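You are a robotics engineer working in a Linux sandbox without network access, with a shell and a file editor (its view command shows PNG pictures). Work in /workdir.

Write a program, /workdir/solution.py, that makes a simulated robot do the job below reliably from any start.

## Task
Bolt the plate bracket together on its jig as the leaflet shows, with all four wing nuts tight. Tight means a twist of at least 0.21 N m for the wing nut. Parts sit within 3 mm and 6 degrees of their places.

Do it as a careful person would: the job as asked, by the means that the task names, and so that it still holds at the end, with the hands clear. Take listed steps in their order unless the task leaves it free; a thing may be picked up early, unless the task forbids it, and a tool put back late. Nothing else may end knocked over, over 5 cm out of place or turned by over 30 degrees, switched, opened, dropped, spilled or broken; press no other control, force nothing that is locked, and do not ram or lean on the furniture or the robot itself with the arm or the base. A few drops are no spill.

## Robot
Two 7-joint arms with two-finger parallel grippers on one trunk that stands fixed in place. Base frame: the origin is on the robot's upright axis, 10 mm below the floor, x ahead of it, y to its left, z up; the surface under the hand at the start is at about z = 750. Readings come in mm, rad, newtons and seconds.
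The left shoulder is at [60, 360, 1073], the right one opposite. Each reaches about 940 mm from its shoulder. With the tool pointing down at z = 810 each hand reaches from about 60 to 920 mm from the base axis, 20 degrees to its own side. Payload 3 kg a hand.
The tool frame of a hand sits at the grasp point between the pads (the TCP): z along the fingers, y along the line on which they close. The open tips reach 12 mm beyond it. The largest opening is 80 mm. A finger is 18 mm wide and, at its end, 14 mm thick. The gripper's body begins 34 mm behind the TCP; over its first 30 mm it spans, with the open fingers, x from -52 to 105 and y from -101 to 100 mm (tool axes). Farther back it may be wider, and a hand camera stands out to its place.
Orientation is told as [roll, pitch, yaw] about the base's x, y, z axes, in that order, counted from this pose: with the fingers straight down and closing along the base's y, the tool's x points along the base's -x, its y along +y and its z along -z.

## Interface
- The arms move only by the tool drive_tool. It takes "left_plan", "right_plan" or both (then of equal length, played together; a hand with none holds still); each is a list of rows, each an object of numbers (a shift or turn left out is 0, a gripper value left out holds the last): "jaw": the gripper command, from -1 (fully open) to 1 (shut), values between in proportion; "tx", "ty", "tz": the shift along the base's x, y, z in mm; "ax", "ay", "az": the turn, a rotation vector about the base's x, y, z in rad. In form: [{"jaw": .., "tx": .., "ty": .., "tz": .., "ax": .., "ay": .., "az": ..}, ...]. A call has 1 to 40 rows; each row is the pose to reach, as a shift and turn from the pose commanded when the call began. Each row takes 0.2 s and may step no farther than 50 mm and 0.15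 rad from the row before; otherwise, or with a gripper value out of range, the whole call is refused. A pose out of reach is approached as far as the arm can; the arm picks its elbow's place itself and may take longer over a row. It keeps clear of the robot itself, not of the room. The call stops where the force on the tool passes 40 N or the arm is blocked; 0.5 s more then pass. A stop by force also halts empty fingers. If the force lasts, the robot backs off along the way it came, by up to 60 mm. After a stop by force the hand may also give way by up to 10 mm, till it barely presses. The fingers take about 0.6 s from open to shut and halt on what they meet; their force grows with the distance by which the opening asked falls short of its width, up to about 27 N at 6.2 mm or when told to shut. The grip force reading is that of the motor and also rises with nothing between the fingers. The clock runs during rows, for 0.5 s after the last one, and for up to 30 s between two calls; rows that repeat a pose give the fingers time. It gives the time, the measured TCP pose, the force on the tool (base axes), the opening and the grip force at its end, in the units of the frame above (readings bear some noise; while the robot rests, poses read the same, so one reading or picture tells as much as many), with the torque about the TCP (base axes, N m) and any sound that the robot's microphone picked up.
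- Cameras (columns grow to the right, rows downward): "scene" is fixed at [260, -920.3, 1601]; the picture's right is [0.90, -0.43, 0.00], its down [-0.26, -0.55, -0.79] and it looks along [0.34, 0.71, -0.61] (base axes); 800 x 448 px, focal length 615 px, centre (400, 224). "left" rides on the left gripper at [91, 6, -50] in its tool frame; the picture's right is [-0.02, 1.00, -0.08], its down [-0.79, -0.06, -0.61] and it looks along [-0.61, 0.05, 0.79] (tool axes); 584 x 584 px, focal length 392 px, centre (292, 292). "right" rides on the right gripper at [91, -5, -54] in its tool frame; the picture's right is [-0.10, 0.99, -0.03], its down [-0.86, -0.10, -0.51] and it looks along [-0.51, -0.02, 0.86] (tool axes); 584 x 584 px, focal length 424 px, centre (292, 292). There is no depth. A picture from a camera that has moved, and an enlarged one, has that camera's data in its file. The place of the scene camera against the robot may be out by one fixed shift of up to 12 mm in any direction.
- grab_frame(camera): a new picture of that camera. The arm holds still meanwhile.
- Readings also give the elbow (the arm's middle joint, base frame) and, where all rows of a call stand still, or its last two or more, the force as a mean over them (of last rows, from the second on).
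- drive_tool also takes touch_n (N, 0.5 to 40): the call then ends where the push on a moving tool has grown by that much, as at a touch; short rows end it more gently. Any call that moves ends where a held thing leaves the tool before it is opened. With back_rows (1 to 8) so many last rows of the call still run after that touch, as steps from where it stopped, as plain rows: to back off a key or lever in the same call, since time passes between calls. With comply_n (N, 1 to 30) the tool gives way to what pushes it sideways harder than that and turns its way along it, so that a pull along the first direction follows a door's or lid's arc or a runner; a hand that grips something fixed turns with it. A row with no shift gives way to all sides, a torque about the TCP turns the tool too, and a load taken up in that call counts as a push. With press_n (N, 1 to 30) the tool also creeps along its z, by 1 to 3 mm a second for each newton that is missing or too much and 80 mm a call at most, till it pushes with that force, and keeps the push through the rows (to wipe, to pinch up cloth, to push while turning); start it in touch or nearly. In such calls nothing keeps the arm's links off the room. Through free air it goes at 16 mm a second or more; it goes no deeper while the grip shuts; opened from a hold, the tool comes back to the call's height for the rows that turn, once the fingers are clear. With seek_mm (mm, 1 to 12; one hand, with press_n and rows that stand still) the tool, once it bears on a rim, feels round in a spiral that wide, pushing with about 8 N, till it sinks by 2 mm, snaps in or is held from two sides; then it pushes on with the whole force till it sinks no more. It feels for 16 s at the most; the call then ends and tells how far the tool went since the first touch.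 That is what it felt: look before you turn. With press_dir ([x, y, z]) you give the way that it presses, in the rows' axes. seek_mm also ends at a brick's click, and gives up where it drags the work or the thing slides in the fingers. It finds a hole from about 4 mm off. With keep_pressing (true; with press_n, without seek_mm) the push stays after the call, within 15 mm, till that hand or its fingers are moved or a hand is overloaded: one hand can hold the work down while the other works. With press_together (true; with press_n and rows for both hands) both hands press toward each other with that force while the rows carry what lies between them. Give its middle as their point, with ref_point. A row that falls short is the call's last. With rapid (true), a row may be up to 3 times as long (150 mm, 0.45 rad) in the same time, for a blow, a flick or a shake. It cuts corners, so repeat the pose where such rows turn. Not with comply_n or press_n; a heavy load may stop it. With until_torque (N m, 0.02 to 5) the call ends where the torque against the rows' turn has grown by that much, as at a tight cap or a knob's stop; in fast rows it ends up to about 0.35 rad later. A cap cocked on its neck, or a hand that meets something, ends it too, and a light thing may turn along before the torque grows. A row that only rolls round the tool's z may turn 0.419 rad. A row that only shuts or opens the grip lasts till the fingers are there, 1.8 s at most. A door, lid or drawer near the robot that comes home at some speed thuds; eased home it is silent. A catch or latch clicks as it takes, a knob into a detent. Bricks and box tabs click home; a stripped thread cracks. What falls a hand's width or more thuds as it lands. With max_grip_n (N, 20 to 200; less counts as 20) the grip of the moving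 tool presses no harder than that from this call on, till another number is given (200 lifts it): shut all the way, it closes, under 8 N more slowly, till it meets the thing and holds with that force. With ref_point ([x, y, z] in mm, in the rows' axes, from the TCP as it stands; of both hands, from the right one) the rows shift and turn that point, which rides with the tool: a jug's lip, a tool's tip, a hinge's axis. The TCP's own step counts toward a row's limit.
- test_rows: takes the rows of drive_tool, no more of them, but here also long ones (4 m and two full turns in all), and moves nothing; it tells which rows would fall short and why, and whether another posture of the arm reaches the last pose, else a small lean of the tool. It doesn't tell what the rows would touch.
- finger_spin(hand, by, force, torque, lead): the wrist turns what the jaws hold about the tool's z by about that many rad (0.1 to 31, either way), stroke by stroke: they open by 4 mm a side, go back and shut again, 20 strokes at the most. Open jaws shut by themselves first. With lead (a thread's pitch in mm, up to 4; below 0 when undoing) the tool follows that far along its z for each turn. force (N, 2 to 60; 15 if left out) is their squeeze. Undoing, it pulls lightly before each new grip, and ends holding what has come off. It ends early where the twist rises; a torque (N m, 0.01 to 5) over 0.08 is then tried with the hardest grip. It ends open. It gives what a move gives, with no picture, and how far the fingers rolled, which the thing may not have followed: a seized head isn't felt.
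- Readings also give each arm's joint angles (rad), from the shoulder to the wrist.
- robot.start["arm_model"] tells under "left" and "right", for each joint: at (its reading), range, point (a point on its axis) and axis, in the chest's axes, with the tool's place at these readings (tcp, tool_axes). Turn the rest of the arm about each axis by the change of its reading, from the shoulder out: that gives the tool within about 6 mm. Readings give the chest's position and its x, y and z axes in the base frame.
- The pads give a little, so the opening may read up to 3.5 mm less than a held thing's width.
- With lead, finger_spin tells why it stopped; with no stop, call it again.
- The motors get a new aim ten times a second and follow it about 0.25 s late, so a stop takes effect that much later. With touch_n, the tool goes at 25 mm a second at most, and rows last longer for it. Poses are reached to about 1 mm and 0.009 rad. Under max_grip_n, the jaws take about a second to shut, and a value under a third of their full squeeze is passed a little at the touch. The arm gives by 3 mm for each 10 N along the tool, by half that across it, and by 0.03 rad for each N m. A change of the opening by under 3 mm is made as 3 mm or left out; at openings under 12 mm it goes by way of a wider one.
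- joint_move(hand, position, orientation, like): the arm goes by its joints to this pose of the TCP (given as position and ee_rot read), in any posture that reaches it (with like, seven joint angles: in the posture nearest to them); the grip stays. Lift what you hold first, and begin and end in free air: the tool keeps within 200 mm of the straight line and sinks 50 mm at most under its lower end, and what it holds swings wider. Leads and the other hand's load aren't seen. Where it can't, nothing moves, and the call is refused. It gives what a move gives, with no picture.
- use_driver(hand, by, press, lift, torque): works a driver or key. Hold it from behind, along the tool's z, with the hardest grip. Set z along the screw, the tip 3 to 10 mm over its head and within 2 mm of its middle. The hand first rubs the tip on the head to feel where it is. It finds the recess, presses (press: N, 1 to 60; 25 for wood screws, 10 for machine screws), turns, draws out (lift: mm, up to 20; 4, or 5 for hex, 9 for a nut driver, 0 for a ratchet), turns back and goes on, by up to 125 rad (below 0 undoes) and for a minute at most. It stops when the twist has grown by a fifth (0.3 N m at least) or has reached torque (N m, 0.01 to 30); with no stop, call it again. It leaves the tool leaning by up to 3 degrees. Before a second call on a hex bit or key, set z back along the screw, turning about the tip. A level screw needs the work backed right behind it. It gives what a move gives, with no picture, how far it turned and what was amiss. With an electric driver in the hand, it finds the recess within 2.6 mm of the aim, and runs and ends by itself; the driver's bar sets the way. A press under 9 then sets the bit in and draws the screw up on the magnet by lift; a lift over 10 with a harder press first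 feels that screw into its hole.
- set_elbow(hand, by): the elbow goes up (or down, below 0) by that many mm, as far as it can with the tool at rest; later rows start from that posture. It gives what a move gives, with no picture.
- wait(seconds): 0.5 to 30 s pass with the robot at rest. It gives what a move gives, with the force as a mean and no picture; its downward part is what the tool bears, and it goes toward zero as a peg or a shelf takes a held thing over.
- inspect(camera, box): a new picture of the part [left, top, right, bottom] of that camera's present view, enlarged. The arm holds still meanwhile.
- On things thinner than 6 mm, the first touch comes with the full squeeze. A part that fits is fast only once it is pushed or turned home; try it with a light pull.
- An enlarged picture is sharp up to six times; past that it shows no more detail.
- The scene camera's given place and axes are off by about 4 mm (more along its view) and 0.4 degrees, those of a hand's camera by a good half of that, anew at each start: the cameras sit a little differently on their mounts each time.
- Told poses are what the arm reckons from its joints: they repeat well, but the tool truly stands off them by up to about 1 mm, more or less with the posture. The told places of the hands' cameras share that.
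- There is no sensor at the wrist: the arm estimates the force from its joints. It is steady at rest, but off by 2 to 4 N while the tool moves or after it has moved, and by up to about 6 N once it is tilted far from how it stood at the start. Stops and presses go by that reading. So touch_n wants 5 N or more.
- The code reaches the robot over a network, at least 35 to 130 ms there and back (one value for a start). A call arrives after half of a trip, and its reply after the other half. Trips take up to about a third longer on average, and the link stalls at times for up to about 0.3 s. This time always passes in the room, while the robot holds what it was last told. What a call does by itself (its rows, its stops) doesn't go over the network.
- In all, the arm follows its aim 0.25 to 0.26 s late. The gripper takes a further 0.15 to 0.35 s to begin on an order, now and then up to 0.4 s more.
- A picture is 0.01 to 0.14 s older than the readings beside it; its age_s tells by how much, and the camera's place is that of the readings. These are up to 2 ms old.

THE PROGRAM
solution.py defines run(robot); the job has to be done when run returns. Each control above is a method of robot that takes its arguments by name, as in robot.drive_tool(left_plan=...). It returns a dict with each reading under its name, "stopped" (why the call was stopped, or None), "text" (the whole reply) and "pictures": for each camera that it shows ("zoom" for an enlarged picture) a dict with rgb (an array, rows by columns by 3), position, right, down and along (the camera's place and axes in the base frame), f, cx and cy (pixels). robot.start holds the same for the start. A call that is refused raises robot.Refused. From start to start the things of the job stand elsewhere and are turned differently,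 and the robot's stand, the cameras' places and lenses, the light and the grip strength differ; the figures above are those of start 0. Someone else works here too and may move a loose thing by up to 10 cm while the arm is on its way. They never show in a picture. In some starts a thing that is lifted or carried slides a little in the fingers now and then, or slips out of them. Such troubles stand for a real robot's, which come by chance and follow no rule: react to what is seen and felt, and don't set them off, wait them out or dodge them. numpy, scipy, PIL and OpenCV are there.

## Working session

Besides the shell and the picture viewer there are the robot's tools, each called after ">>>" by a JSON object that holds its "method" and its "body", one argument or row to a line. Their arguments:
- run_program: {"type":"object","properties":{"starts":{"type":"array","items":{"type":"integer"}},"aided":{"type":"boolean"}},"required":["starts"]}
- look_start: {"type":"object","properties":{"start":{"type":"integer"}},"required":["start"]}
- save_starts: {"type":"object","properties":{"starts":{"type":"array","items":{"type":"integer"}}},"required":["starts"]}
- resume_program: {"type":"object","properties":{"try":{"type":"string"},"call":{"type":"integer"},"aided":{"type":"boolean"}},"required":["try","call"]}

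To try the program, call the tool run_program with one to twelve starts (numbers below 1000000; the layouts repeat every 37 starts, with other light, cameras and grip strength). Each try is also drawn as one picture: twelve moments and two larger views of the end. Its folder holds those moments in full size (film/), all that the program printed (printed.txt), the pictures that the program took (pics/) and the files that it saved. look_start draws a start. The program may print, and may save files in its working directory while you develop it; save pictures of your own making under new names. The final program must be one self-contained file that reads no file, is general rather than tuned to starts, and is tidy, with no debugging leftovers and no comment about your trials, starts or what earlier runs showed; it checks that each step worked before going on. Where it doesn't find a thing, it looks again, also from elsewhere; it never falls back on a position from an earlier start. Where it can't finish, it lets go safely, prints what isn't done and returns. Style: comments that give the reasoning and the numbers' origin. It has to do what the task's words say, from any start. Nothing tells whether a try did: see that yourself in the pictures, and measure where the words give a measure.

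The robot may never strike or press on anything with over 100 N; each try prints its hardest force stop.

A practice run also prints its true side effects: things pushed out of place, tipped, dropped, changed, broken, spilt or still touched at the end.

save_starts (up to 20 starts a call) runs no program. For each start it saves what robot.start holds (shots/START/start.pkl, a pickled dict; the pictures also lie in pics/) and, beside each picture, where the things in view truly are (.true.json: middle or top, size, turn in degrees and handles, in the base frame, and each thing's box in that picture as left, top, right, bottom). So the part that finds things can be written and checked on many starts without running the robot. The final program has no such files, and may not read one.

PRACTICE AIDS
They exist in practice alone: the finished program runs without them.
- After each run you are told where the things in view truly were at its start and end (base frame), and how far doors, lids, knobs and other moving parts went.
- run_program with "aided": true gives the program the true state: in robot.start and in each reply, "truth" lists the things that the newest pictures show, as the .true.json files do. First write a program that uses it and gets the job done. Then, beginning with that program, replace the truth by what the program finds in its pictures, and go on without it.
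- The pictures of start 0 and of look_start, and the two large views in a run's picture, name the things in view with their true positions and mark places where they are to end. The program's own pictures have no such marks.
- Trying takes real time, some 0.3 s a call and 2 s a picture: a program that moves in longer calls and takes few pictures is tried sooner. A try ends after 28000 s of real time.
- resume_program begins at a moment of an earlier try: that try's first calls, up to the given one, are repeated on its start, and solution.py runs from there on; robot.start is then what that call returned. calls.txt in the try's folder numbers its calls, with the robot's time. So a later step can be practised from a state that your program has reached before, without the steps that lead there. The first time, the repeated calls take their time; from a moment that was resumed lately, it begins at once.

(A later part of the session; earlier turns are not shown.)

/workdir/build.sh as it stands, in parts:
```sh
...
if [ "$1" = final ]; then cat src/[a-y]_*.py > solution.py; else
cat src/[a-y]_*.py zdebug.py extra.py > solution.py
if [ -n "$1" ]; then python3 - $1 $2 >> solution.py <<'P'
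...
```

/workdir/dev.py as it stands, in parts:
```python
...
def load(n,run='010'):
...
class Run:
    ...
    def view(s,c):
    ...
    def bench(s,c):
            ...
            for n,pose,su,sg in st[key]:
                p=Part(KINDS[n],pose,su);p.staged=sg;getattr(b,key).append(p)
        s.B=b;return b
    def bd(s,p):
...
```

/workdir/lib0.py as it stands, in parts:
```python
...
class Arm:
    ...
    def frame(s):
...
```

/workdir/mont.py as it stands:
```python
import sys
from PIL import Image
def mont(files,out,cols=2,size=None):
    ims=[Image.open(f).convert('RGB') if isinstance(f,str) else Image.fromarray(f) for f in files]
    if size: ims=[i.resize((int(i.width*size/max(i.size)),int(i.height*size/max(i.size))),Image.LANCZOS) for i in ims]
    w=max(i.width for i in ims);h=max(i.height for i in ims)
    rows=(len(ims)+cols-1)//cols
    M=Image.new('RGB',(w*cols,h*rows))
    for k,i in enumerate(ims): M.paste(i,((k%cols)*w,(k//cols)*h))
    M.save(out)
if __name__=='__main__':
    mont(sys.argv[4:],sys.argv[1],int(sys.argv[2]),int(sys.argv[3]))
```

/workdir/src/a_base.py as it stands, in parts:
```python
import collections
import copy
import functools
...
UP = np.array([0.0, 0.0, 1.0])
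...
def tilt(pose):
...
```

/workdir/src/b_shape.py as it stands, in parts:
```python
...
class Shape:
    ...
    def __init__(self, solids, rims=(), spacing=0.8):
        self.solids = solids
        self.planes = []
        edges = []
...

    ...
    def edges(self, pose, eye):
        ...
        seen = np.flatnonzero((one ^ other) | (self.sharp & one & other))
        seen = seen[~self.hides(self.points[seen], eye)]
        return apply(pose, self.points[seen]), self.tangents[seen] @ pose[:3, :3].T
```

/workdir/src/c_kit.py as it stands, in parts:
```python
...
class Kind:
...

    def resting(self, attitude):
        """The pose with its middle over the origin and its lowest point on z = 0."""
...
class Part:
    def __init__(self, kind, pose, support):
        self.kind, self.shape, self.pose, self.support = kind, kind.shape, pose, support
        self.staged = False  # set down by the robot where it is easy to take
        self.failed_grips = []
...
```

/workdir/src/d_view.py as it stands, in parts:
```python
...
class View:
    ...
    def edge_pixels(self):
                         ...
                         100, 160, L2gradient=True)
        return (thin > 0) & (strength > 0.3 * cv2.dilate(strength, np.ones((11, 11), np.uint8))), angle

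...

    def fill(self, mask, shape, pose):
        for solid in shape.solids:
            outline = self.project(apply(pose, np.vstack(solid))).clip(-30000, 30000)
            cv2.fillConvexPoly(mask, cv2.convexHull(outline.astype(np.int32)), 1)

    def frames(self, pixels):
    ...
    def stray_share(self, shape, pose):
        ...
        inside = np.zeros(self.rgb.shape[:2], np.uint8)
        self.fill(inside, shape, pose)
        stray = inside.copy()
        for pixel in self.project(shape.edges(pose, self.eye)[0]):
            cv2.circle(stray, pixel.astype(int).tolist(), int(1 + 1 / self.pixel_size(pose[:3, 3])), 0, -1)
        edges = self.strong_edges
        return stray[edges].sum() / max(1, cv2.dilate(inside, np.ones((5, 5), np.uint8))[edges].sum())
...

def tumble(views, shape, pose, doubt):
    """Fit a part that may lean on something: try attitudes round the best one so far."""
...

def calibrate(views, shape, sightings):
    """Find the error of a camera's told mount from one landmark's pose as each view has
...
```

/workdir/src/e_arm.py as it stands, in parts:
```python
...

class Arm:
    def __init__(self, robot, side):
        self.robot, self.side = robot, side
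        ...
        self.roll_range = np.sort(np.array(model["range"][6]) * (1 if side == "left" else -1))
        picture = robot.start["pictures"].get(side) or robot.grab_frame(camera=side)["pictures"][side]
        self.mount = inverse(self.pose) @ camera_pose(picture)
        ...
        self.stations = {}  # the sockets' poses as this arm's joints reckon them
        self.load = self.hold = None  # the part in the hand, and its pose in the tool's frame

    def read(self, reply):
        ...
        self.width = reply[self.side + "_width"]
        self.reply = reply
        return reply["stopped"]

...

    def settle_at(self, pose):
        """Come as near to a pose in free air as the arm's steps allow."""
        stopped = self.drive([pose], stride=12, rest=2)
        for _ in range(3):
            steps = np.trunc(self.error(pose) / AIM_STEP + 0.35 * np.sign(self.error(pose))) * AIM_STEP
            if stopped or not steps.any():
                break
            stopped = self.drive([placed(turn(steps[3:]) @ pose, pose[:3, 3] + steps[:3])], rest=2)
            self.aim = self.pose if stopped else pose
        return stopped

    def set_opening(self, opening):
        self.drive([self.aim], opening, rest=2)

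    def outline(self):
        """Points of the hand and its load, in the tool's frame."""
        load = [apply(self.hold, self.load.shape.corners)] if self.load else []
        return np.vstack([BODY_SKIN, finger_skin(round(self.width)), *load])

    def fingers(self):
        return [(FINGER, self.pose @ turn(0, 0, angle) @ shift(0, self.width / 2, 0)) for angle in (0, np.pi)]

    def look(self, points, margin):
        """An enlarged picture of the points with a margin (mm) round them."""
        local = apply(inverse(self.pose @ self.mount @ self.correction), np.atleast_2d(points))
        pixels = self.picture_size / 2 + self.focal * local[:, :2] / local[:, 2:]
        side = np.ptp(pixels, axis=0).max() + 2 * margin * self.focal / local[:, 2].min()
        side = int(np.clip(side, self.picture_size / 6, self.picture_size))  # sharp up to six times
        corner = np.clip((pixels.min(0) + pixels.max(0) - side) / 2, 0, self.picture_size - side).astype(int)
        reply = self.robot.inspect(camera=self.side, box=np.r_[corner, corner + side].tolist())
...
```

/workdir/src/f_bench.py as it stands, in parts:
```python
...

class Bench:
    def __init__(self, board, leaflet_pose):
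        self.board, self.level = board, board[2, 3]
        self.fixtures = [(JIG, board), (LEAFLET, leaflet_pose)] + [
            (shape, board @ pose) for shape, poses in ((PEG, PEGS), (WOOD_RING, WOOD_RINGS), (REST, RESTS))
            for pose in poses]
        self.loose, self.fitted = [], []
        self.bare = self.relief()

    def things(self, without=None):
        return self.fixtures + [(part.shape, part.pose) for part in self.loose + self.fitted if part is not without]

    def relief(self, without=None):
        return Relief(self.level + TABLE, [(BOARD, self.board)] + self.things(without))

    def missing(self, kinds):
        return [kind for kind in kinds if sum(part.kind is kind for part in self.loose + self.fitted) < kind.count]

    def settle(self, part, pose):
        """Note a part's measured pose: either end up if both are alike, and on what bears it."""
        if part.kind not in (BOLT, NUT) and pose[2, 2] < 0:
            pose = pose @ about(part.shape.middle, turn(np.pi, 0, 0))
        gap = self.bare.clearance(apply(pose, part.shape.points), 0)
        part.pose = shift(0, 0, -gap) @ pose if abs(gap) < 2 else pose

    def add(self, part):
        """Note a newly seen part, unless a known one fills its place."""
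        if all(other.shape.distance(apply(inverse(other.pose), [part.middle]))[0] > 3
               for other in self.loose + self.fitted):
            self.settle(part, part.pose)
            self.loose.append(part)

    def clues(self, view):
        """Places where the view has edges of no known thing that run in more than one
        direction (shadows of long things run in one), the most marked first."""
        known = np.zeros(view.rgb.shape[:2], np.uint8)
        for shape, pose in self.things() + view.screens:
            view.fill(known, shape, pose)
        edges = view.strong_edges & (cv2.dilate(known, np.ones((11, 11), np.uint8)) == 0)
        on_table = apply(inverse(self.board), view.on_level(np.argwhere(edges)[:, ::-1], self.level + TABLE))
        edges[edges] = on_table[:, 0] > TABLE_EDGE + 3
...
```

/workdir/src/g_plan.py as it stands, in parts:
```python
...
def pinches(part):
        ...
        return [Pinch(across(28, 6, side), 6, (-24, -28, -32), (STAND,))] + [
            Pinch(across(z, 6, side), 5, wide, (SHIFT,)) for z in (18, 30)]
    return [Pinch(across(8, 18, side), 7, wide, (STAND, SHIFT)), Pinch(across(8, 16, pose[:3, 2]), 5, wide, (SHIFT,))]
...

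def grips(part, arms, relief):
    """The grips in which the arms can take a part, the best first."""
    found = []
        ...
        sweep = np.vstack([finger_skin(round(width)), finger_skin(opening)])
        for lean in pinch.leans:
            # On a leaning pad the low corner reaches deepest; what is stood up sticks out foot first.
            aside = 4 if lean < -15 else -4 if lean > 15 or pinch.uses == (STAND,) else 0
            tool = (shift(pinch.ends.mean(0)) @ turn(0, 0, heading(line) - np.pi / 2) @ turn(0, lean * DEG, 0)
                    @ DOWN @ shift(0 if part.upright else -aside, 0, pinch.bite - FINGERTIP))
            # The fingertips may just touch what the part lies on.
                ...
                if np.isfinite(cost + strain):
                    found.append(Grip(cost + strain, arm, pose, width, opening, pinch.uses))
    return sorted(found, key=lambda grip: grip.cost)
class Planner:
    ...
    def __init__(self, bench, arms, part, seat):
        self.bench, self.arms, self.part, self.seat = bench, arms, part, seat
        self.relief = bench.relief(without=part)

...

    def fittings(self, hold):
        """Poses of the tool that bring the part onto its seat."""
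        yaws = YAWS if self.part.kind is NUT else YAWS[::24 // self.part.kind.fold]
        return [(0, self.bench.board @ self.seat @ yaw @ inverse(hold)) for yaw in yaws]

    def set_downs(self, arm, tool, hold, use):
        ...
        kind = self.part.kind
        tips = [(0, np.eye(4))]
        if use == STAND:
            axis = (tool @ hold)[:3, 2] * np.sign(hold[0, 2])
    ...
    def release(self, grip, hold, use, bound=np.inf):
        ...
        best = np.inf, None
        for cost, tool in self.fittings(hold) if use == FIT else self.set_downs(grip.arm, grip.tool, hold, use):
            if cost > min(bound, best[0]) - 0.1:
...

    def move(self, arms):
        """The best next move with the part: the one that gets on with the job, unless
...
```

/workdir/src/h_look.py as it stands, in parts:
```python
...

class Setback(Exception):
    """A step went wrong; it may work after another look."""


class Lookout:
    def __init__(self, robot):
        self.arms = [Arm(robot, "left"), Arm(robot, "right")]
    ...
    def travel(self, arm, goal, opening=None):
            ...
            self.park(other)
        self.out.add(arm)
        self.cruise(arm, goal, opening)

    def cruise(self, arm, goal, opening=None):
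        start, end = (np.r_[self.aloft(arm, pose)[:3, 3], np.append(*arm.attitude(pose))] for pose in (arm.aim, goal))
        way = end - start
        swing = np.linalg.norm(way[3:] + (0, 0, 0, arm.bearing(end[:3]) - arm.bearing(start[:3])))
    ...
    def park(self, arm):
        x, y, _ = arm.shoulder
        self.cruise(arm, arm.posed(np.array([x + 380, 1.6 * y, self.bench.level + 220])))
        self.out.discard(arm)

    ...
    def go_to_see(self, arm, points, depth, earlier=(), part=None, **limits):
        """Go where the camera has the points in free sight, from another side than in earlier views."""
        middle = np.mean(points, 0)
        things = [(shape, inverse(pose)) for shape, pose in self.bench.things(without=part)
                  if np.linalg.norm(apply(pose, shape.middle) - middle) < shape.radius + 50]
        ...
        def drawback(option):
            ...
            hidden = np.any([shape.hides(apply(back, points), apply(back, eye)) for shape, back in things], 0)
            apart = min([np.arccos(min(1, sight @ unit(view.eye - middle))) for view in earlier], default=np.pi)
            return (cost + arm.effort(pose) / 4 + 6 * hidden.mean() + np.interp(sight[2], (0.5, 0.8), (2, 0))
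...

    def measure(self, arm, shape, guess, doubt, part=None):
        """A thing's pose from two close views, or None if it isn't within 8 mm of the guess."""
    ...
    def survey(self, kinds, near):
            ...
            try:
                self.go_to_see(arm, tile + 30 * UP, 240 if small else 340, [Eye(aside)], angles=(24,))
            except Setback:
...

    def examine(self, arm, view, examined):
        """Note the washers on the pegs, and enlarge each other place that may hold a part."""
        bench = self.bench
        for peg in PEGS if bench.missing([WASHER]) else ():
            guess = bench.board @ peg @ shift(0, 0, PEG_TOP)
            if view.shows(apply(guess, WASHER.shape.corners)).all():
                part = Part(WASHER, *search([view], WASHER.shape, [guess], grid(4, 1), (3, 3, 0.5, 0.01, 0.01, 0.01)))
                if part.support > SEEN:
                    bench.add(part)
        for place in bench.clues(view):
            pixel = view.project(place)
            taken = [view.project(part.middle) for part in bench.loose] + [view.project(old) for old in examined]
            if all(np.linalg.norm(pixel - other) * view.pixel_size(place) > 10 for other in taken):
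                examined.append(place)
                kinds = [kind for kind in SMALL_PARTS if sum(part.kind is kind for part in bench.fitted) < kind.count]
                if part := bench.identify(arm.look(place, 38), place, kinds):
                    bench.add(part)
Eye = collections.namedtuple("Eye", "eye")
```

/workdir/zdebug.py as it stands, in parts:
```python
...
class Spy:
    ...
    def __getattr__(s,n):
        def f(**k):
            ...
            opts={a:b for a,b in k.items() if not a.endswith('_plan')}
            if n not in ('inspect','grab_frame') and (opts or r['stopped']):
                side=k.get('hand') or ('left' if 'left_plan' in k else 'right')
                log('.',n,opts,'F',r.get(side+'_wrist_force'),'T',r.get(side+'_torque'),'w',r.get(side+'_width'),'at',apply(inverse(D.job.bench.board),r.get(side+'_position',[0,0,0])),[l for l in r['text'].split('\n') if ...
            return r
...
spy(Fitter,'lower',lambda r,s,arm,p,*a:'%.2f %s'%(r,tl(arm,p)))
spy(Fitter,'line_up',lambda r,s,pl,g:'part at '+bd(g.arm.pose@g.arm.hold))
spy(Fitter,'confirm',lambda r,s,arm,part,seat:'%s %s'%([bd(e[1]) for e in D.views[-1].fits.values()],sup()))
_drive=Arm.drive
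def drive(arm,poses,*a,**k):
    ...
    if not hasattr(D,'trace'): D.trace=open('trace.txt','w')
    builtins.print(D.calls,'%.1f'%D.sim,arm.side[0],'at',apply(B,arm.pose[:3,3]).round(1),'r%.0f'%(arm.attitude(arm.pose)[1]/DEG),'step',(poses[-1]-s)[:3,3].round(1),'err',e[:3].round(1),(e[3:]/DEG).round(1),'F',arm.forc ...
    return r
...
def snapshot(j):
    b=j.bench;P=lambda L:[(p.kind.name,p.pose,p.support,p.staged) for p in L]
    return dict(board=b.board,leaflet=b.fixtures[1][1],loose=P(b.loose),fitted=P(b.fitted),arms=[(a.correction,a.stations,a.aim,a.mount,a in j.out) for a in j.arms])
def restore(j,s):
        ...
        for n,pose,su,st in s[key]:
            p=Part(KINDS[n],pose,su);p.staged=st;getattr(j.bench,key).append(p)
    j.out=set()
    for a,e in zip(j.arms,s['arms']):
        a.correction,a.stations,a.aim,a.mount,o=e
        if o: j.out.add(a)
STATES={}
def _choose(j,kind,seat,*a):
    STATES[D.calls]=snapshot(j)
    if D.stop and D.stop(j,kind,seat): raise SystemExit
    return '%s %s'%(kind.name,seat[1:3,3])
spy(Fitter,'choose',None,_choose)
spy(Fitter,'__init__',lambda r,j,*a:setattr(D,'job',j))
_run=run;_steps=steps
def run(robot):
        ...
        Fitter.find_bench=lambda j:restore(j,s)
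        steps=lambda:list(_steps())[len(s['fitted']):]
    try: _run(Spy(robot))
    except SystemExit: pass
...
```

View /workdir/tmp/m.jpg

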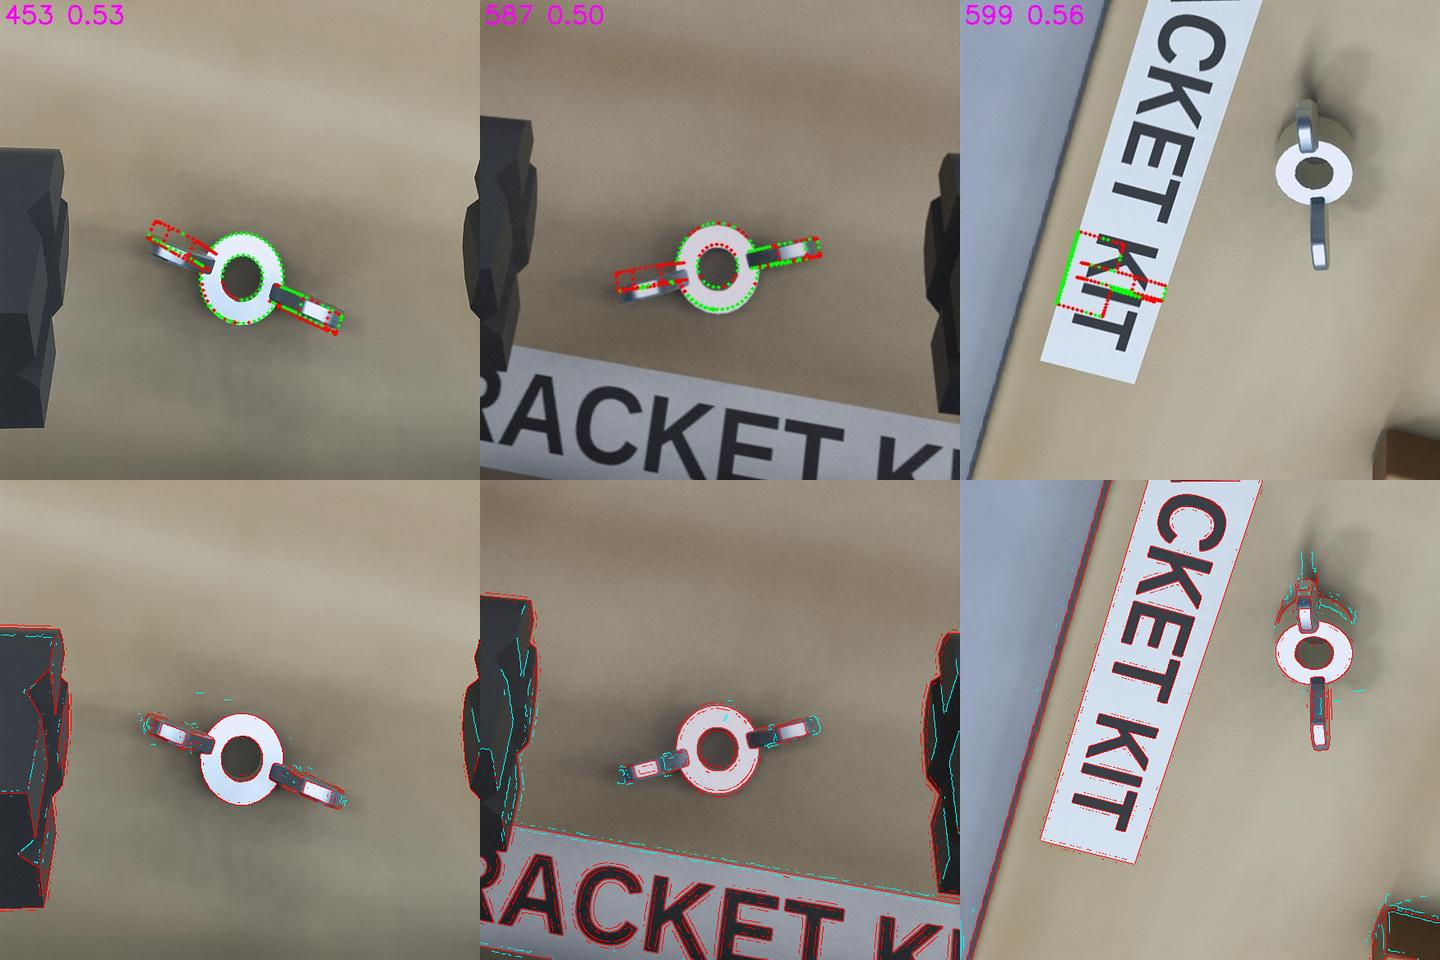

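```bash
cd /workdir && cat > ed.py <<'E'
def rep(f,*pairs):
    f='/workdir/'+f;s=open(f).read()
    for a,b in zip(pairs[::2],pairs[1::2]):
        assert s.count(a)==1,(s.count(a),a)
        s=s.replace(a,b)
    open(f,'w').write(s)
def cut(f,a,b,new):
    """replace from a up to (not including) b"""
    f='/workdir/'+f;s=open(f).read()
    assert s.count(a)==1,(s.count(a),a)
    i=s.index(a);j=s.index(b,i+1) if b else len(s)
    open(f,'w').write(s[:i]+new+s[j:])
E
python3 - <<'E'
from ed import *
rep('src/b_shape.py',"        self.solids = solids\n","        self.solids, self.spacing = solids, spacing\n",
"""        seen = seen[~self.hides(self.points[seen], eye)]
""","""        seen = seen[~self.hides(self.points[seen], eye)]
        # Edges seen end-on would crowd into a few pixels and count many times over.
        cells = np.round(unit(self.points[seen] - eye) * np.linalg.norm(self.middle - eye) / (0.7 * self.spacing))
        seen = seen[np.sort(np.unique(cells @ (1, 1e4, 1e8), return_index=True)[1])]
""")
rep('src/d_view.py',"np.ones((11, 11), np.uint8))), angle","np.ones((15, 15), np.uint8))), angle")
cut('src/d_view.py',"def tumble(","def calibrate(",'''def tumble(views, shape, pose, doubt, spans=(0.6, 0.15)):
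    """Fit a part that may lean on something: try attitudes up to each span (rad) from the best one so far."""
    best = fit(views, shape, pose, doubt, 1)
    for span in spans:
        while best[1] < 0.75:
            middle = apply(best[0], shape.middle)
            guesses = [about(middle, turn(angles)) @ best[0]
                       for angles in itertools.product(np.linspace(-span, span, 5), repeat=3)]
            slack = np.sqrt(span / 0.6)
            other = search(views, shape, guesses, slack * grid(4, 1), doubt, slack)
            if other[1] < best[1] + 0.03:
                break
            best = other
    return best


''')
E
cat > t5.py <<'E'
exec(open('/workdir/dev.py').read())
import re
def ident(b,view,place,kinds):
    heights=Relief(b.level+TABLE,[(BOARD,b.board)]+b.fixtures).under(place+grid(15,5))
    levels,counts=np.unique(np.round(heights-b.level),return_counts=True)
    pixel=view.project(place);out=[]
    for kind in kinds:
        guesses=[]
        for level,rest in itertools.product(b.level+levels[np.argsort(-counts)[:2]],kind.rests):
            spot=view.on_level(pixel,level+apply(rest,kind.shape.middle)[2]);guesses.append(shift(spot[0],spot[1],level)@rest)
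        pose,s0=search([view],kind.shape,guesses,grid(13,1),(3,3,1,.1,.1,.2));s=s0
        if s0>.3: pose,s=tumble([view],kind.shape,pose,(3,3,1,.2,.2,.2),(.6,.15)[len(levels)==1:])
        out.append((s,s0,kind.name,pose,view.stray_share(kind.shape,pose)))
    return out
for name,hi in (('011_start19',150),('011_start3',140),('011_start19',700)):
    r=Run(name);b=r.bench(0)
    for l in open(r.dir+'/log.txt'):
        m=re.match(r'\s*(\d+).*identify -> \[([^\]]*)\]',l)
        if not m or int(m[1])>hi or (hi==700 and int(m[1]) not in [453,587]+list(range(590,610))): continue
        c=int(m[1]);pl=np.array(m[2].split(),float)
        o=sorted(ident(b,r.view(c),apply(b.board,pl),SMALL_PARTS),key=lambda e:-e[0])
        if o[0][0]>.45: print(c,pl[:2].round(),' | '.join('%s %.2f(%.2f) x%.2f %s'%(e[2][:4],e[0],e[1],e[4],r.bd(e[3]) if k==0 else '') for k,e in enumerate(o) if e[0]>.45).replace('  ',' '))
E
time python3 t5.py
```

```text
61 [  15. -340.] spac 0.95(0.95) x0.00 [ 12.1 -343.2  1.8] t0.1 y6.9 | wash 0.88(0.85) x0.01 
62 [  45. -309.] wash 0.84(0.90) x0.02 [ 40.4 -304.6  0.9] t8.4 y0.2 | spac 0.83(0.81) x0.00 
63 [-171. -366.] wing 0.84(0.84) x0.01 [-167. -368.8  7.5] t90.6 y162.2
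64 [ -41. -348.] spac 0.94(0.93) x0.00 [ -38.5 -350.1  1.9] t0.0 y-4.0 | wash 0.80(0.79) x0.01 
65 [ -27. -219.] wash 0.84(0.85) x0.01 [ -32.3 -214.2  0.1] t1.0 y2.5 | spac 0.80(0.80) x0.00 
66 [ -47. -320.] bolt 0.83(0.82) x0.18 [ -50.8 -315.7  0.2] t0.2 y48.8
67 [  31. -306.] wash 0.87(0.84) x0.01 [ 40.6 -306.7  5.5] t5.6 y-1.6 | spac 0.79(0.80) x0.00 
68 [  -0. -338.] spac 0.94(0.92) x0.00 [ 12.1 -343.1  1.7] t0.1 y6.9 | wash 0.89(0.83) x0.02 
69 [-183. -380.] wing 0.81(0.81) x0.02 [-167.2 -368.8  7.3] t90.6 y162.2
71 [ -35. -333.] spac 0.86(0.40) x0.07 [ -43.5 -344.4  0.7] t24.0 y-1.1 | wash 0.86(0.85) x0.03 
72 [ -43. -229.] wash 0.85(0.84) x0.01 [ -32.7 -214.3  0.1] t1.9 y3.7
73 [ -54. -336.] spac 0.90(0.92) x0.00 [ -38.6 -350.   1.6] t0.2 y-3.6 | wash 0.81(0.78) x0.02 
74 [  40. -292.] spac 0.83(0.40) x0.11 [ 39.7 -304.6  1.1] t24.0 y-34.8 | wash 0.47(0.46) x0.45 
76 [   6. -353.] spac 0.93(0.94) x0.00 [ 12.1 -343.1  1.7] t0.0 y6.9 | wash 0.85(0.81) x0.02 
78 [  36. -322.] wash 0.88(0.89) x0.05 [ 40.2 -305.   0.3] t3.4 y-1.5 | spac 0.84(0.82) x0.00 
79 [ -30. -361.] spac 0.92(0.94) x0.00 [ -38.6 -350.   1.6] t0.2 y-3.4 | wash 0.85(0.83) x0.01 
80 [   9. -325.] spac 0.92(0.41) x0.11 [  9.2 -337.8  0.7] t20.7 y-6.0 | wash 0.90(0.89) x0.04 
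84 [ -24. -347.] wash 0.52(0.40) x0.42 [ -39.2 -349.4  0.5] t15.1 y-8.2
87 [-181. -235.] wing 0.84(0.86) x0.00 [-188.7 -232.2  6.9] t90.4 y3.4
88 [-212. -199.] wing 0.75(0.72) x0.11 [-208.8 -193.3  6.7] t90.2 y-142.1 | spac 0.50(0.33) x0.61 | wash 0.46(0.35) x0.05 
91 [-172. -217.] wing 0.85(0.67) x0.01 [-188.8 -232.   6.4] t89.9 y3.1
97 [ 100. -391.] spac 0.52(0.50) x0.04 [ 105.1 -381.3  -0.2] t86.7 y179.3
100 [ -44. -146.] bolt 0.89(0.91) x0.24 [ -45.8 -140.6  0. ] t0.1 y1.7
101 [ -84. -165.] wash 0.91(0.91) x0.06 [ -84.8 -170.8  10.6] t1.0 y0.4 | spac 0.58(0.59) x0.10 
102 [  52. -146.] bolt 0.90(0.90) x0.28 [ 55.3 -140.8  0.3] t0.2 y-11.3 | spac 0.48(0.47) x0.65 
105 [-207.  -49.] spac 0.48(0.44) x0.45 [-207.  -61.2  9.6] t89.2 y89.4
106 [-208. -138.] bolt 0.82(0.83) x0.28 [-211.3 -132.7  0. ] t0.3 y18.7
107 [-222.  -65.] spac 0.63(0.40) x0.59 [-217.1 -48.5  2.9] t107.3 y-0.3
113 [-187.  -69.] spac 0.47(0.36) x0.59 [-204.2 -62.4  6.3] t72.9 y91.8
116 [-208.   32.] spac 0.49(0.39) x0.47 [-206.9  48.6  8.5] t89.2 y-89.8
117 [-207.    2.] spac 0.51(0.45) x0.45 [-207.8  13.   6.3] t81.0 y-86.4
119 [-210.  -59.] spac 0.64(0.44) x0.45 [-206.9 -46.4  9.9] t104.2 y-90.0
120 [-210.   55.] spac 0.50(0.52) x0.50 [-206.9  32.7  8.6] t90.9 y90.2
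121 [-194.   15.] spac 0.48(0.43) x0.43 [-207.1  19.7  8.2] t93.2 y91.0
122 [-222.   20.] spac 0.53(0.32) x0.50 [-207.6  24.2  6.9] t78.3 y-86.0
123 [-194.  -54.] spac 0.79(0.34) x0.49 [-199.3 -53.   6.3] t69.5 y180.0
124 [-222.   -9.] spac 0.50(0.34) x0.47 [-206.5  -5.5  9.7] t101.6 y94.9 | wash 0.46(0.32) x0.19 
125 [-191.   42.] spac 0.66(0.36) x0.57 [-198.6  43.7  6.5] t72.4 y178.5
128 [-191.  -35.] spac 0.75(0.40) x0.45 [-214.6 -33.5  12.6] t115.0 y1.1
129 [-227.   45.] bolt 0.61(0.31) x0.46 [-206.6  41.2  10.6] t144.2 y127.7
138 [-209.  -37.] spac 0.75(0.61) x0.43 [-211.4 -58.6  9.2] t96.4 y89.6
139 [-169.  146.] wing 0.94(0.93) x0.14 [-162.2 142.4  6.4] t90.3 y141.6 | spac 0.57(0.55) x0.59 
140 [-203.   -8.] spac 0.71(0.65) x0.62 [-220.3  -4.7  9.8] t82.1 y0.0
141 [-222.  -41.] spac 0.75(0.66) x0.43 [-211.8 -58.6  9.5] t96.4 y90.0 | bolt 0.64(0.60) x0.01 | wash 0.48(0.39) x0.48 
143 [-199.   50.] spac 0.81(0.73) x0.52 [-204.3  48.3  11.2] t97.9 y179.4
144 [-165.  168.] wash 0.55(0.30) x0.11 [-161.7 158.1  -0.2] t37.6 y-24.5
145 [-225.   32.] spac 0.60(0.56) x0.42 [-209.6  44.   0.8] t96.7 y179.8 | bolt 0.51(0.48) x0.02 | wing 0.47(0.33) x0.47 
146 [-198.   33.] spac 0.59(0.47) x0.55 [-211.4  24.3  6.5] t77.5 y92.6
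147 [-155.  134.] wing 0.83(0.82) x0.14 [-162.2 142.5  6.4] t90.1 y141.0 | spac 0.49(0.37) x0.63 
148 [-197.  -46.] spac 0.78(0.73) x0.39 [-211.3 -58.   8.8] t91.3 y90.2
149 [-175.  126.] spac 0.57(0.33) x0.59 [-165.1 138.8  8.7] t87.6 y142.3
53 [ -67. -379.] spac 0.92(0.92) x0.00 [ -65.9 -378.   1.5] t0.3 y9.7 | wash 0.87(0.85) x0.00 
54 [ -85. -381.] spac 0.77(0.40) x0.05 [ -78.1 -378.7  -8. ] t25.6 y22.3
55 [ -50. -381.] wash 0.48(0.35) x0.36 [ -66.6 -377.9  0.9] t14.2 y1.2
56 [ -78. -365.] spac 0.91(0.89) x0.00 [ -66. -378.   1.4] t0.3 y9.8 | wash 0.86(0.86) x0.00 
57 [ -90. -228.] wash 0.88(0.88) x0.03 [ -90.6 -224.9  0.2] t0.1 y4.5 | spac 0.59(0.57) x0.16 
58 [ -74. -395.] spac 0.53(0.50) x0.68 [ -63.5 -390.8  9.5] t92.7 y90.1
61 [-215. -365.] wing 0.88(0.88) x0.02 [-211.3 -364.1  6.9] t90.2 y-159.9 | wash 0.54(0.32) x0.00 
62 [-199. -275.] wing 0.91(0.92) x0.08 [-196.2 -276.4  6.4] t90.5 y159.3
63 [-224. -286.] bolt 0.81(0.80) x0.04 [-232.3 -283.5  -8.9] t0.2 y30.4 | wash 0.71(0.31) x0.00 
64 [-223. -350.] wing 0.80(0.32) x0.02 [-215.6 -364.5  -2.4] t89.8 y-161.7
65 [-204. -259.] wing 0.94(0.41) x0.08 [-196.1 -276.4  6.4] t90.4 y159.3
66 [-216. -273.] wing 0.88(0.91) x0.06 [-195.9 -276.5  6.9] t90.5 y159.9 | bolt 0.72(0.35) x0.04 | wash 0.48(0.31) x0.22 
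67 [-216. -382.] wing 0.92(0.89) x0.00 [-211.3 -364.1  6.7] t90.9 y-159.4 | wash 0.53(0.31) x0.08 
68 [-206. -288.] wing 0.90(0.91) x0.08 [-195.8 -276.6  7.1] t90.6 y159.2
69 [-234. -364.] wing 0.92(0.52) x0.00 [-211.6 -364.1  6.3] t90.4 y-159.8
72 [-233. -300.] bolt 0.76(0.33) x0.03 [-232.5 -283.4  -9.1] t0.3 y34.6
73 [-205. -352.] wing 0.94(0.59) x0.00 [-211.3 -364.1  6.7] t90.3 y-159.5
77 [  21. -230.] wing 0.88(0.89) x0.10 [  3.5 -220.3  6.5] t89.9 y22.0 | spac 0.47(0.39) x0.55 | wash 0.45(0.32) x0.18 
80 [-154. -223.] wash 0.87(0.87) x0.00 [-159.4 -221.3  0.2] t1.7 y7.9 | spac 0.84(0.88) x0.00 
81 [ -15. -204.] bolt 0.90(0.88) x0.06 [ -16.4 -201.1  0.4] t0.2 y47.9
82 [-226. -185.] wing 0.84(0.66) x0.12 [-227.4 -171.2  5.2] t85.4 y-82.5 | wash 0.50(0.37) x0.34 
83 [ -28. -166.] bolt 0.88(0.89) x0.10 [ -29.3 -162.7  0.1] t0.3 y42.5 | spac 0.47(0.31) x0.53 
85 [-165. -236.] wash 0.85(0.84) x0.00 [-159.5 -221.5  0.1] t2.4 y8.5
87 [-144. -240.] spac 0.83(0.85) x0.00 [-150. -226.5  1.3] t0.3 y8.6
90 [-206.  -60.] spac 0.49(0.39) x0.47 [-207.4 -62.2  7.9] t87.5 y88.3
91 [-221.  -74.] spac 0.71(0.32) x0.52 [-214.3 -58.4  12.9] t110.4 y-0.2
94 [ 75. -93.] spac 0.83(0.83) x0.00 [ 74.4 -97.8  0.3] t0.1 y0.5 | wash 0.76(0.72) x0.00 
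99 [-81.  20.] spac 0.87(0.86) x0.00 [-82.5 16.7  0.3] t0.2 y9.8 | wash 0.76(0.76) x0.00 
100 [-101.   26.] spac 0.62(0.55) x0.00 [-88.1 35.7  7.9] t78.3 y-73.7
106 [-213.   32.] spac 0.54(0.52) x0.44 [-210.2  38.2  -1.1] t89.3 y-90.0 | bolt 0.52(0.49) x0.06 | wash 0.47(0.32) x0.47 
107 [-214.   13.] spac 0.55(0.49) x0.46 [-209.8  22.6  -2.2] t84.7 y91.2 | bolt 0.54(0.51) x0.05 
108 [-216.  -40.] spac 0.58(0.41) x0.59 [-227.7 -52.6  7.6] t83.2 y0.2 | bolt 0.49(0.48) x0.06 | wash 0.45(0.34) x0.44 
109 [-212.   -5.] wash 0.78(0.39) x0.00 [-206.9 -13.2  0.7] t76.0 y0.1 | spac 0.49(0.46) x0.44 
110 [-212.  -23.] spac 0.54(0.42) x0.44 [-211.4  -1.6  3.2] t52.8 y-108.4 | wash 0.48(0.37) x0.47 
111 [-215.   51.] spac 0.73(0.62) x0.56 [-205.2  44.2  11.3] t100.3 y-179.4 | bolt 0.53(0.40) x0.16 | wing 0.48(0.33) x0.20 
112 [-231. -166.] spac 0.90(0.65) x0.17 [-224.7 -171.6  6.2] t69.1 y-139.7 | wing 0.89(0.91) x0.04 | wash 0.78(0.86) x0.17 | bolt 0.47(0.40) x0.00 
113 [-201.  -35.] wash 0.46(0.38) x0.45 [-210.4 -37.3  -0. ] t19.3 y1.0
114 [-199.   46.] spac 0.68(0.43) x0.60 [-220.8  44.8  7.9] t79.8 y0.2
116 [-226.    0.] spac 0.71(0.63) x0.61 [-221.  -6.8  8.5] t79.9 y-0.3 | bolt 0.50(0.47) x0.00 | wash 0.49(0.34) x0.38 
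117 [-227.   20.] spac 0.70(0.64) x0.61 [-205.2  13.3  11.2] t100.2 y-179.9 | bolt 0.57(0.47) x0.05 | wash 0.45(0.44) x0.39 
118 [-197.    6.] spac 0.53(0.40) x0.47 [-213.   9.4  10.4] t108.5 y84.0
119 [-198.  -13.] bolt 0.47(0.39) x0.39 [-209.9  -3.6  7.3] t98.6 y-87.7
120 [-227.  -52.] spac 0.78(0.80) x0.46 [-205.2 -52.5  11.1] t100.3 y-179.7 | bolt 0.53(0.49) x0.01 
121 [-226.  -17.] wash 0.87(0.32) x0.00 [-204.4  -9.3  -8.5] t74.8 y-0.2 | spac 0.73(0.70) x0.60 | bolt 0.55(0.45) x0.00 
122 [-229.   39.] bolt 0.61(0.47) x0.00 [-223.7  46.3  6.3] t121.6 y-82.9 | spac 0.54(0.45) x0.60 
123 [-219. -164.] spac 0.87(0.62) x0.07 [-233.4 -182.8  3.5] t115.3 y45.5 | wash 0.72(0.64) x0.08 | bolt 0.45(0.40) x0.07 
126 [101. -57.] bolt 0.87(0.84) x0.17 [103.4 -53.1  0.4] t0.5 y24.5 | wash 0.58(0.30) x0.00 
127 [ 94. -42.] bolt 0.82(0.82) x0.14 [103.5 -53.1  0.2] t0.5 y24.4
453 [-179. -340.] wing 0.86(0.76) x0.03 [-184.6 -341.1  1.3] t1.6 y81.8 | bolt 0.62(0.58) x0.00 
587 [-180.    0.] wing 0.86(0.49) x0.03 [-184.4  0.3  0.4] t3.9 y112.4 | bolt 0.55(0.58) x0.00 
592 [-212.   37.] spac 0.71(0.69) x0.70 [-202.9  47.   9.8] t90.8 y179.3 | bolt 0.50(0.49) x0.01 
593 [-210.   17.] spac 0.70(0.69) x0.69 [-202.8  22.8  9.6] t90.8 y179.3
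594 [-213.  -30.] spac 0.76(0.60) x0.63 [-202.8 -24.2  10.3] t91.0 y179.2 | bolt 0.51(0.51) x0.08 
595 [-210.   -3.] spac 0.68(0.68) x0.69 [-202.8  -0.5  9.3] t90.9 y179.1 | bolt 0.45(0.37) x0.21 
596 [-211.   55.] spac 0.75(0.77) x0.70 [-218.9  54.   9.8] t89.3 y0.0 | bolt 0.60(0.53) x0.02 
597 [-185.    2.] wing 0.83(0.73) x0.01 [-183.8  -0.   0.8] t1.9 y111.7
598 [-213.  -54.] spac 0.69(0.65) x0.62 [-202.8 -41.8  9.4] t90.8 y179.3 | bolt 0.49(0.45) x0.12 | wing 0.49(0.34) x0.12 
599 [-197.  -20.] spac 0.65(0.69) x0.70 [-218.5 -22.3  9.4] t87.6 y0.0
600 [-196.  -43.] spac 0.69(0.54) x0.58 [-218.8 -41.2  9.6] t89.3 y-0.8
601 [-193.   21.] spac 0.45(0.40) x0.50 [-201.5  15.3  8.4] t84.3 y0.1
603 [-196.   45.] spac 0.64(0.68) x0.77 [-218.7  53.6  9.4] t87.9 y0.0
604 [-226.   26.] bolt 0.54(0.55) x0.08 [-221.7  35.4  4.8] t95.0 y-89.9
605 [-226.   48.] bolt 0.58(0.53) x0.02 [-221.2  55.  -10.8] t74.2 y-90.6 | spac 0.54(0.57) x0.52 
606 [-227.    6.] bolt 0.53(0.54) x0.07 [-221.7  35.5  4.6] t94.3 y-89.9 | spac 0.50(0.48) x0.52 
607 [-220.   70.] spac 0.72(0.52) x0.70 [-202.9  54.   9.7] t90.7 y-180.0 | bolt 0.48(0.45) x0.09 
608 [-227.  -15.] bolt 0.54(0.52) x0.11 [-221.7 -13.7  5.3] t95.0 y-90.0 | spac 0.51(0.47) x0.53 
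609 [-198.   67.] spac 0.73(0.75) x0.70 [-218.9  54.   9.4] t89.4 y-0.1
real	2m36.662s
user	2m50.464s
sys	0m1.050s
```

```bash
cd /workdir && python3 - <<'E'
from ed import *
rep('src/c_kit.py','''    def resting(self, attitude):''','''    def rests_level(self, pose):
        """Whether the part could stay in this attitude on a level top."""
        return min(abs(abs(rest[2, 2]) - abs(pose[2, 2])) + abs(np.sin(tilt(rest)) - np.sin(tilt(pose)))
                   for rest in self.rests) < 0.15

    def resting(self, attitude):''',
'''    def __init__(self, kind, pose, support):
        self.kind, self.shape, self.pose, self.support = kind, kind.shape, pose, support
''','''    def __init__(self, kind, pose, support=1.0):
        self.kind, self.shape, self.pose, self.support = kind, kind.shape, pose, support
        self.seat = None  # once it is fitted
''')
rep('src/d_view.py','''    def fill(self, mask, shape, pose):
        for solid in shape.solids:
            outline = self.project(apply(pose, np.vstack(solid))).clip(-30000, 30000)
            cv2.fillConvexPoly(mask, cv2.convexHull(outline.astype(np.int32)), 1)
''','''    def fill(self, mask, solids, pose):
        for solid in solids:
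            outline = self.project(apply(pose, np.vstack(solid))).clip(-30000, 30000)
            cv2.fillConvexPoly(mask, cv2.convexHull(outline.astype(np.int32)), 1)

    def trace(self, mask, shape, pose, margin, value):
        """Mark the pixels within the margin (mm) of the shape's edges."""
        points = shape.edges(pose, self.eye)[0]
        for point in points[self.frames(self.project(points))]:
            cv2.circle(mask, self.project(point).astype(int).tolist(), int(1 + margin / self.pixel_size(point)), value, -1)
''','''        self.fill(inside, shape, pose)
        stray = inside.copy()
        for pixel in self.project(shape.edges(pose, self.eye)[0]):
            cv2.circle(stray, pixel.astype(int).tolist(), int(1 + 1 / self.pixel_size(pose[:3, 3])), 0, -1)
''','''        self.fill(inside, shape.solids, pose)
        stray = inside.copy()
        self.trace(stray, shape, pose, 1, 0)
''',"def tumble(views, shape, pose, doubt, spans=(0.6, 0.15)):","def tumble(views, shape, pose, doubt, spans):",
"slack = np.sqrt(span / 0.6)","slack = np.sqrt(span * shape.radius / 11)")
cut('src/f_bench.py',"class Bench:",None,'''class Bench:
    def __init__(self, board, leaflet_pose):
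        self.board, self.level = board, board[2, 3]
        self.fixtures = [(JIG, board), (LEAFLET, leaflet_pose)] + [
            (shape, board @ pose) for shape, poses in ((PEG, PEGS), (WOOD_RING, WOOD_RINGS), (REST, RESTS))
            for pose in poses]
        self.loose, self.fitted = [], []
        self.bare = self.relief([])

    def parts(self, without=None):
        return [part for part in self.loose + self.fitted if part is not without]

    def things(self, parts):
        return self.fixtures + [(part.shape, part.pose) for part in parts]

    def relief(self, parts):
        return Relief(self.level + TABLE, [(BOARD, self.board)] + self.things(parts))

    def ground(self, without=None):
        """The relief of all that a part may lie on."""
        return self.relief([part for part in self.parts(without) if part.kind in SHEETS])

    def missing(self, kinds):
        return [kind for kind in kinds if sum(part.kind is kind for part in self.parts()) < kind.count]

    def settle(self, part, pose):
        """Note a part's measured pose: either end up if both are alike, and on what
        bears it. Gives False if that pose lies sunk in the ground, and so can't be."""
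        if part.kind not in (BOLT, NUT) and pose[2, 2] < 0:
            pose = pose @ about(part.shape.middle, turn(np.pi, 0, 0))
        gap = self.ground(part).clearance(apply(pose, part.shape.corners), 0)
        part.pose = shift(0, 0, -gap) @ pose if abs(gap) < 2 else pose
        return np.mean(apply(pose, part.shape.corners)[:, 2] < self.bare.under(apply(pose, part.shape.corners)) - 2) < 0.1

    def add(self, part):
        """Note a newly seen part, unless a known one fills its place."""
        if all(np.linalg.norm(other.middle - part.middle) > 9 for other in self.parts() if other.kind is part.kind):
            self.settle(part, part.pose)
            self.loose.append(part)

    def clue(self, view, examined):
        """The most marked new place where the view has edges of no known thing that run
        in more than one direction (shadows of long things run in one), or None."""
        known = np.zeros(view.rgb.shape[:2], np.uint8)
        for shape, pose in [(BOARD, self.board)] + self.things(self.parts()) + view.screens:
            bears = shape in (BOARD, JIG, PLATE.shape, LINER.shape)  # something may lie on these
            view.fill(known, shape.solids[bears:], pose)
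            if bears:
                view.trace(known, shape, pose, 0 if shape is BOARD else 2, 1)
        edges = view.strong_edges & (cv2.dilate(known, np.ones((11, 11), np.uint8)) == 0)
        on_table = apply(inverse(self.board), view.on_level(np.argwhere(edges)[:, ::-1], self.level + TABLE))
        edges[edges] = on_table[:, 0] > TABLE_EDGE + 3
        scale = 1 / view.pixel_size(view.on_level(np.array(edges.shape) / 2, self.level))
        angle = view.edge_pixels[1]
        total, cosine, sine = (cv2.GaussianBlur((edges * weight).astype(np.float32), (0, 0), 7 * scale) * scale
                               for weight in (1, np.cos(2 * angle), np.sin(2 * angle)))
        crossing = total - np.hypot(cosine, sine)  # mm of edge for each square mm; a part has 0.06 or more
        crossing[crossing < 0.7 * cv2.dilate(crossing, np.ones((int(24 * scale),) * 2, np.uint8))] = 0
        for place in examined:
            cv2.circle(crossing, view.project(place).clip(-9999, 9999).astype(int).tolist(), int(17 * scale), 0, -1)
        return view.on_level(cv2.minMaxLoc(crossing)[3], self.level + 8) if crossing.max() > 0.025 else None

    def identify(self, view, place, kinds):
        """The small part that best explains the edges at a place, if any does."""
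        heights = self.ground().under(place + grid(15, 5))
        levels, counts = np.unique(np.round(heights - self.level), return_counts=True)
        pixel, found = view.project(place), []
        for kind in kinds:
            guesses = []
            for level, rest in itertools.product(self.level + levels[np.argsort(-counts)[:3]], kind.rests):
                spot = view.on_level(pixel, level + apply(rest, kind.shape.middle)[2])
                guesses.append(shift(spot[0], spot[1], level) @ rest)
            found.append(Part(kind, *search([view], kind.shape, guesses, grid(15, 1), (3, 3, 1, 0.1, 0.1, 0.2))))
        for spans in ((0.15,), (0.6, 0.15))[:len(levels)]:  # only at a step can a part lean far
            if not any(self.certain(view, part) for part in found):
                found += [Part(part.kind, *tumble([view], part.shape, part.pose, (3, 3, 1, 0.2, 0.2, 0.2), spans))
                          for part in found[:len(kinds)] if part.support > 0.3]
        # The label is as wide as a spacer, but no part has print on it.
        found = [part for part in found if part.support > SEEN and view.stray_share(part.shape, part.pose) < 0.35]
        return max(found, default=None,  # a washer's edges are a part of a spacer's: weigh by their length
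                   key=lambda part: (part.support - 0.4) * len(part.shape.edges(part.pose, view.eye)[0]))

    @staticmethod
    def certain(view, part):
        """Whether one view is proof enough of a part."""
        return (part.support > 0.75 and part.kind.rests_level(part.pose)
                and view.stray_share(part.shape, part.pose) < 0.3)

    def identify_sheet(self, view, place):
        """The best plate or liner within 200 mm of a place that isn't known yet, if any."""
        shifts = grid(200, 4)
        for other in self.parts():
            if other.kind in SHEETS:
                shifts = shifts[np.linalg.norm((place + shifts - other.middle)[:, :2], axis=1) > 45]
        doubt = (5, 5, 2, 0.03, 0.03, 0.1)
        for level in (REST_TOP, 0, 30):  # on its rests, on the board, or fallen across other things
            guesses = [shift(place[0], place[1], self.level + level) @ turn(0, 0, yaw * DEG)
                       for yaw in range(0, 180, 3)]
            pose, support = search([view], LINER.shape, guesses, shifts, doubt, 2.5)
            pose, support = tumble([view], LINER.shape, pose, (5, 5, 8, 0.2, 0.2, 0.1), (0.3, 0.1))
            slots = fit([view], SLOTS, pose @ shift(0, 0, 1), (1, 1, 1, 0.01, 0.01, 0.01))
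            kind, pose = (PLATE, slots[0]) if slots[1] > 0.4 else (LINER, pose)
            part = Part(kind, *fit([view], kind.shape, pose, doubt, 3))
            if part.support > SEEN and all(np.linalg.norm(other.middle - part.middle) > 40
                                           for other in self.parts() if other.kind in SHEETS):
                return part
        return None


''')
rep('src/g_plan.py','''            Pinch(across(z, 6, side), 5, wide, (SHIFT,)) for z in (18, 30)]''',
'''            Pinch(across(z, width, direction), 5, wide, (SHIFT,)) for z, width, direction
            in ((18, 6, side), (30, 6, side), (2, 11.5, side), (BOLT_LENGTH / 2, BOLT_LENGTH, pose[:3, 2]))]''',
'''def grips(part, arms, relief):
    """The grips in which the arms can take a part, the best first."""''','''def grips(part, arms, relief, offsets):
    """The grips in which the arms can take a part, the best first. The offsets (mm)
    move the pads sideways, to get at a part that lies close against something."""''',
'''        for lean in pinch.leans:
''','''        for lean, offset in itertools.product(pinch.leans, offsets):
''',"shift(0 if part.upright else -aside, 0,","shift(offset - (0 if part.upright else aside), 0,",
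"found.append(Grip(cost + strain, arm, pose, width, opening, pinch.uses))","uses = [use for use in pinch.uses if use == SHIFT or not offset]\n                    found.append(Grip(cost + strain, arm, pose, width, opening, uses))",
"self.relief = bench.relief(without=part)","self.relief = bench.relief(bench.parts(without=part))",
'''    def fittings(self, hold):
        """Poses of the tool that bring the part onto its seat."""
        yaws = YAWS if self.part.kind is NUT else YAWS[::24 // self.part.kind.fold]
        return [(0, self.bench.board @ self.seat @ yaw @ inverse(hold)) for yaw in yaws]
''','''    def fittings(self, arm, hold):
        """Poses of the tool that bring the part onto its seat; a nut with the wrist wound back for a long turn."""
        kind, seat = self.part.kind, self.bench.board @ self.seat
        if kind is NUT:
            return [(0, seat @ turn(0, 0, arm.wound_back - arm.attitude(seat @ inverse(hold))[1]) @ inverse(hold))]
        return [(0, seat @ yaw @ inverse(hold)) for yaw in YAWS[::24 // kind.fold]]
''',"self.fittings(hold) if","self.fittings(grip.arm, hold) if",
'''        tips = [(0, np.eye(4))]
''','''        tips = [(1, np.eye(4))]
        if self.part.upright:
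            tips.append((0, aligning((tool @ hold)[:3, 2], UP)))
''')
cut('src/g_plan.py',"    def move(self, arms):",None,'''    def move(self, arms, uses=(FIT, STAND, SHIFT)):
        """The best next move with the part: the one that gets on with the job, unless
        setting it down at a better place first makes that much easier."""
        part, best = self.part, Move(np.inf, self.part, None, None)
        for offsets in ((0,), (-7, -4, 4, 7)):
            options = grips(part, arms, self.relief, offsets)
            for use, grip in itertools.product(uses, options):
                detour = 0 if use != SHIFT else 20 if part.staged else 3
                if use in grip.uses and detour + grip.cost < best.cost - 0.3:
                    hold = inverse(grip.tool) @ part.pose
                    cost = detour + grip.cost + self.release(grip, hold, use, best.cost - detour - grip.cost)[0]
                    if cost < best.cost:
                        best = Move(cost, part, grip, use)
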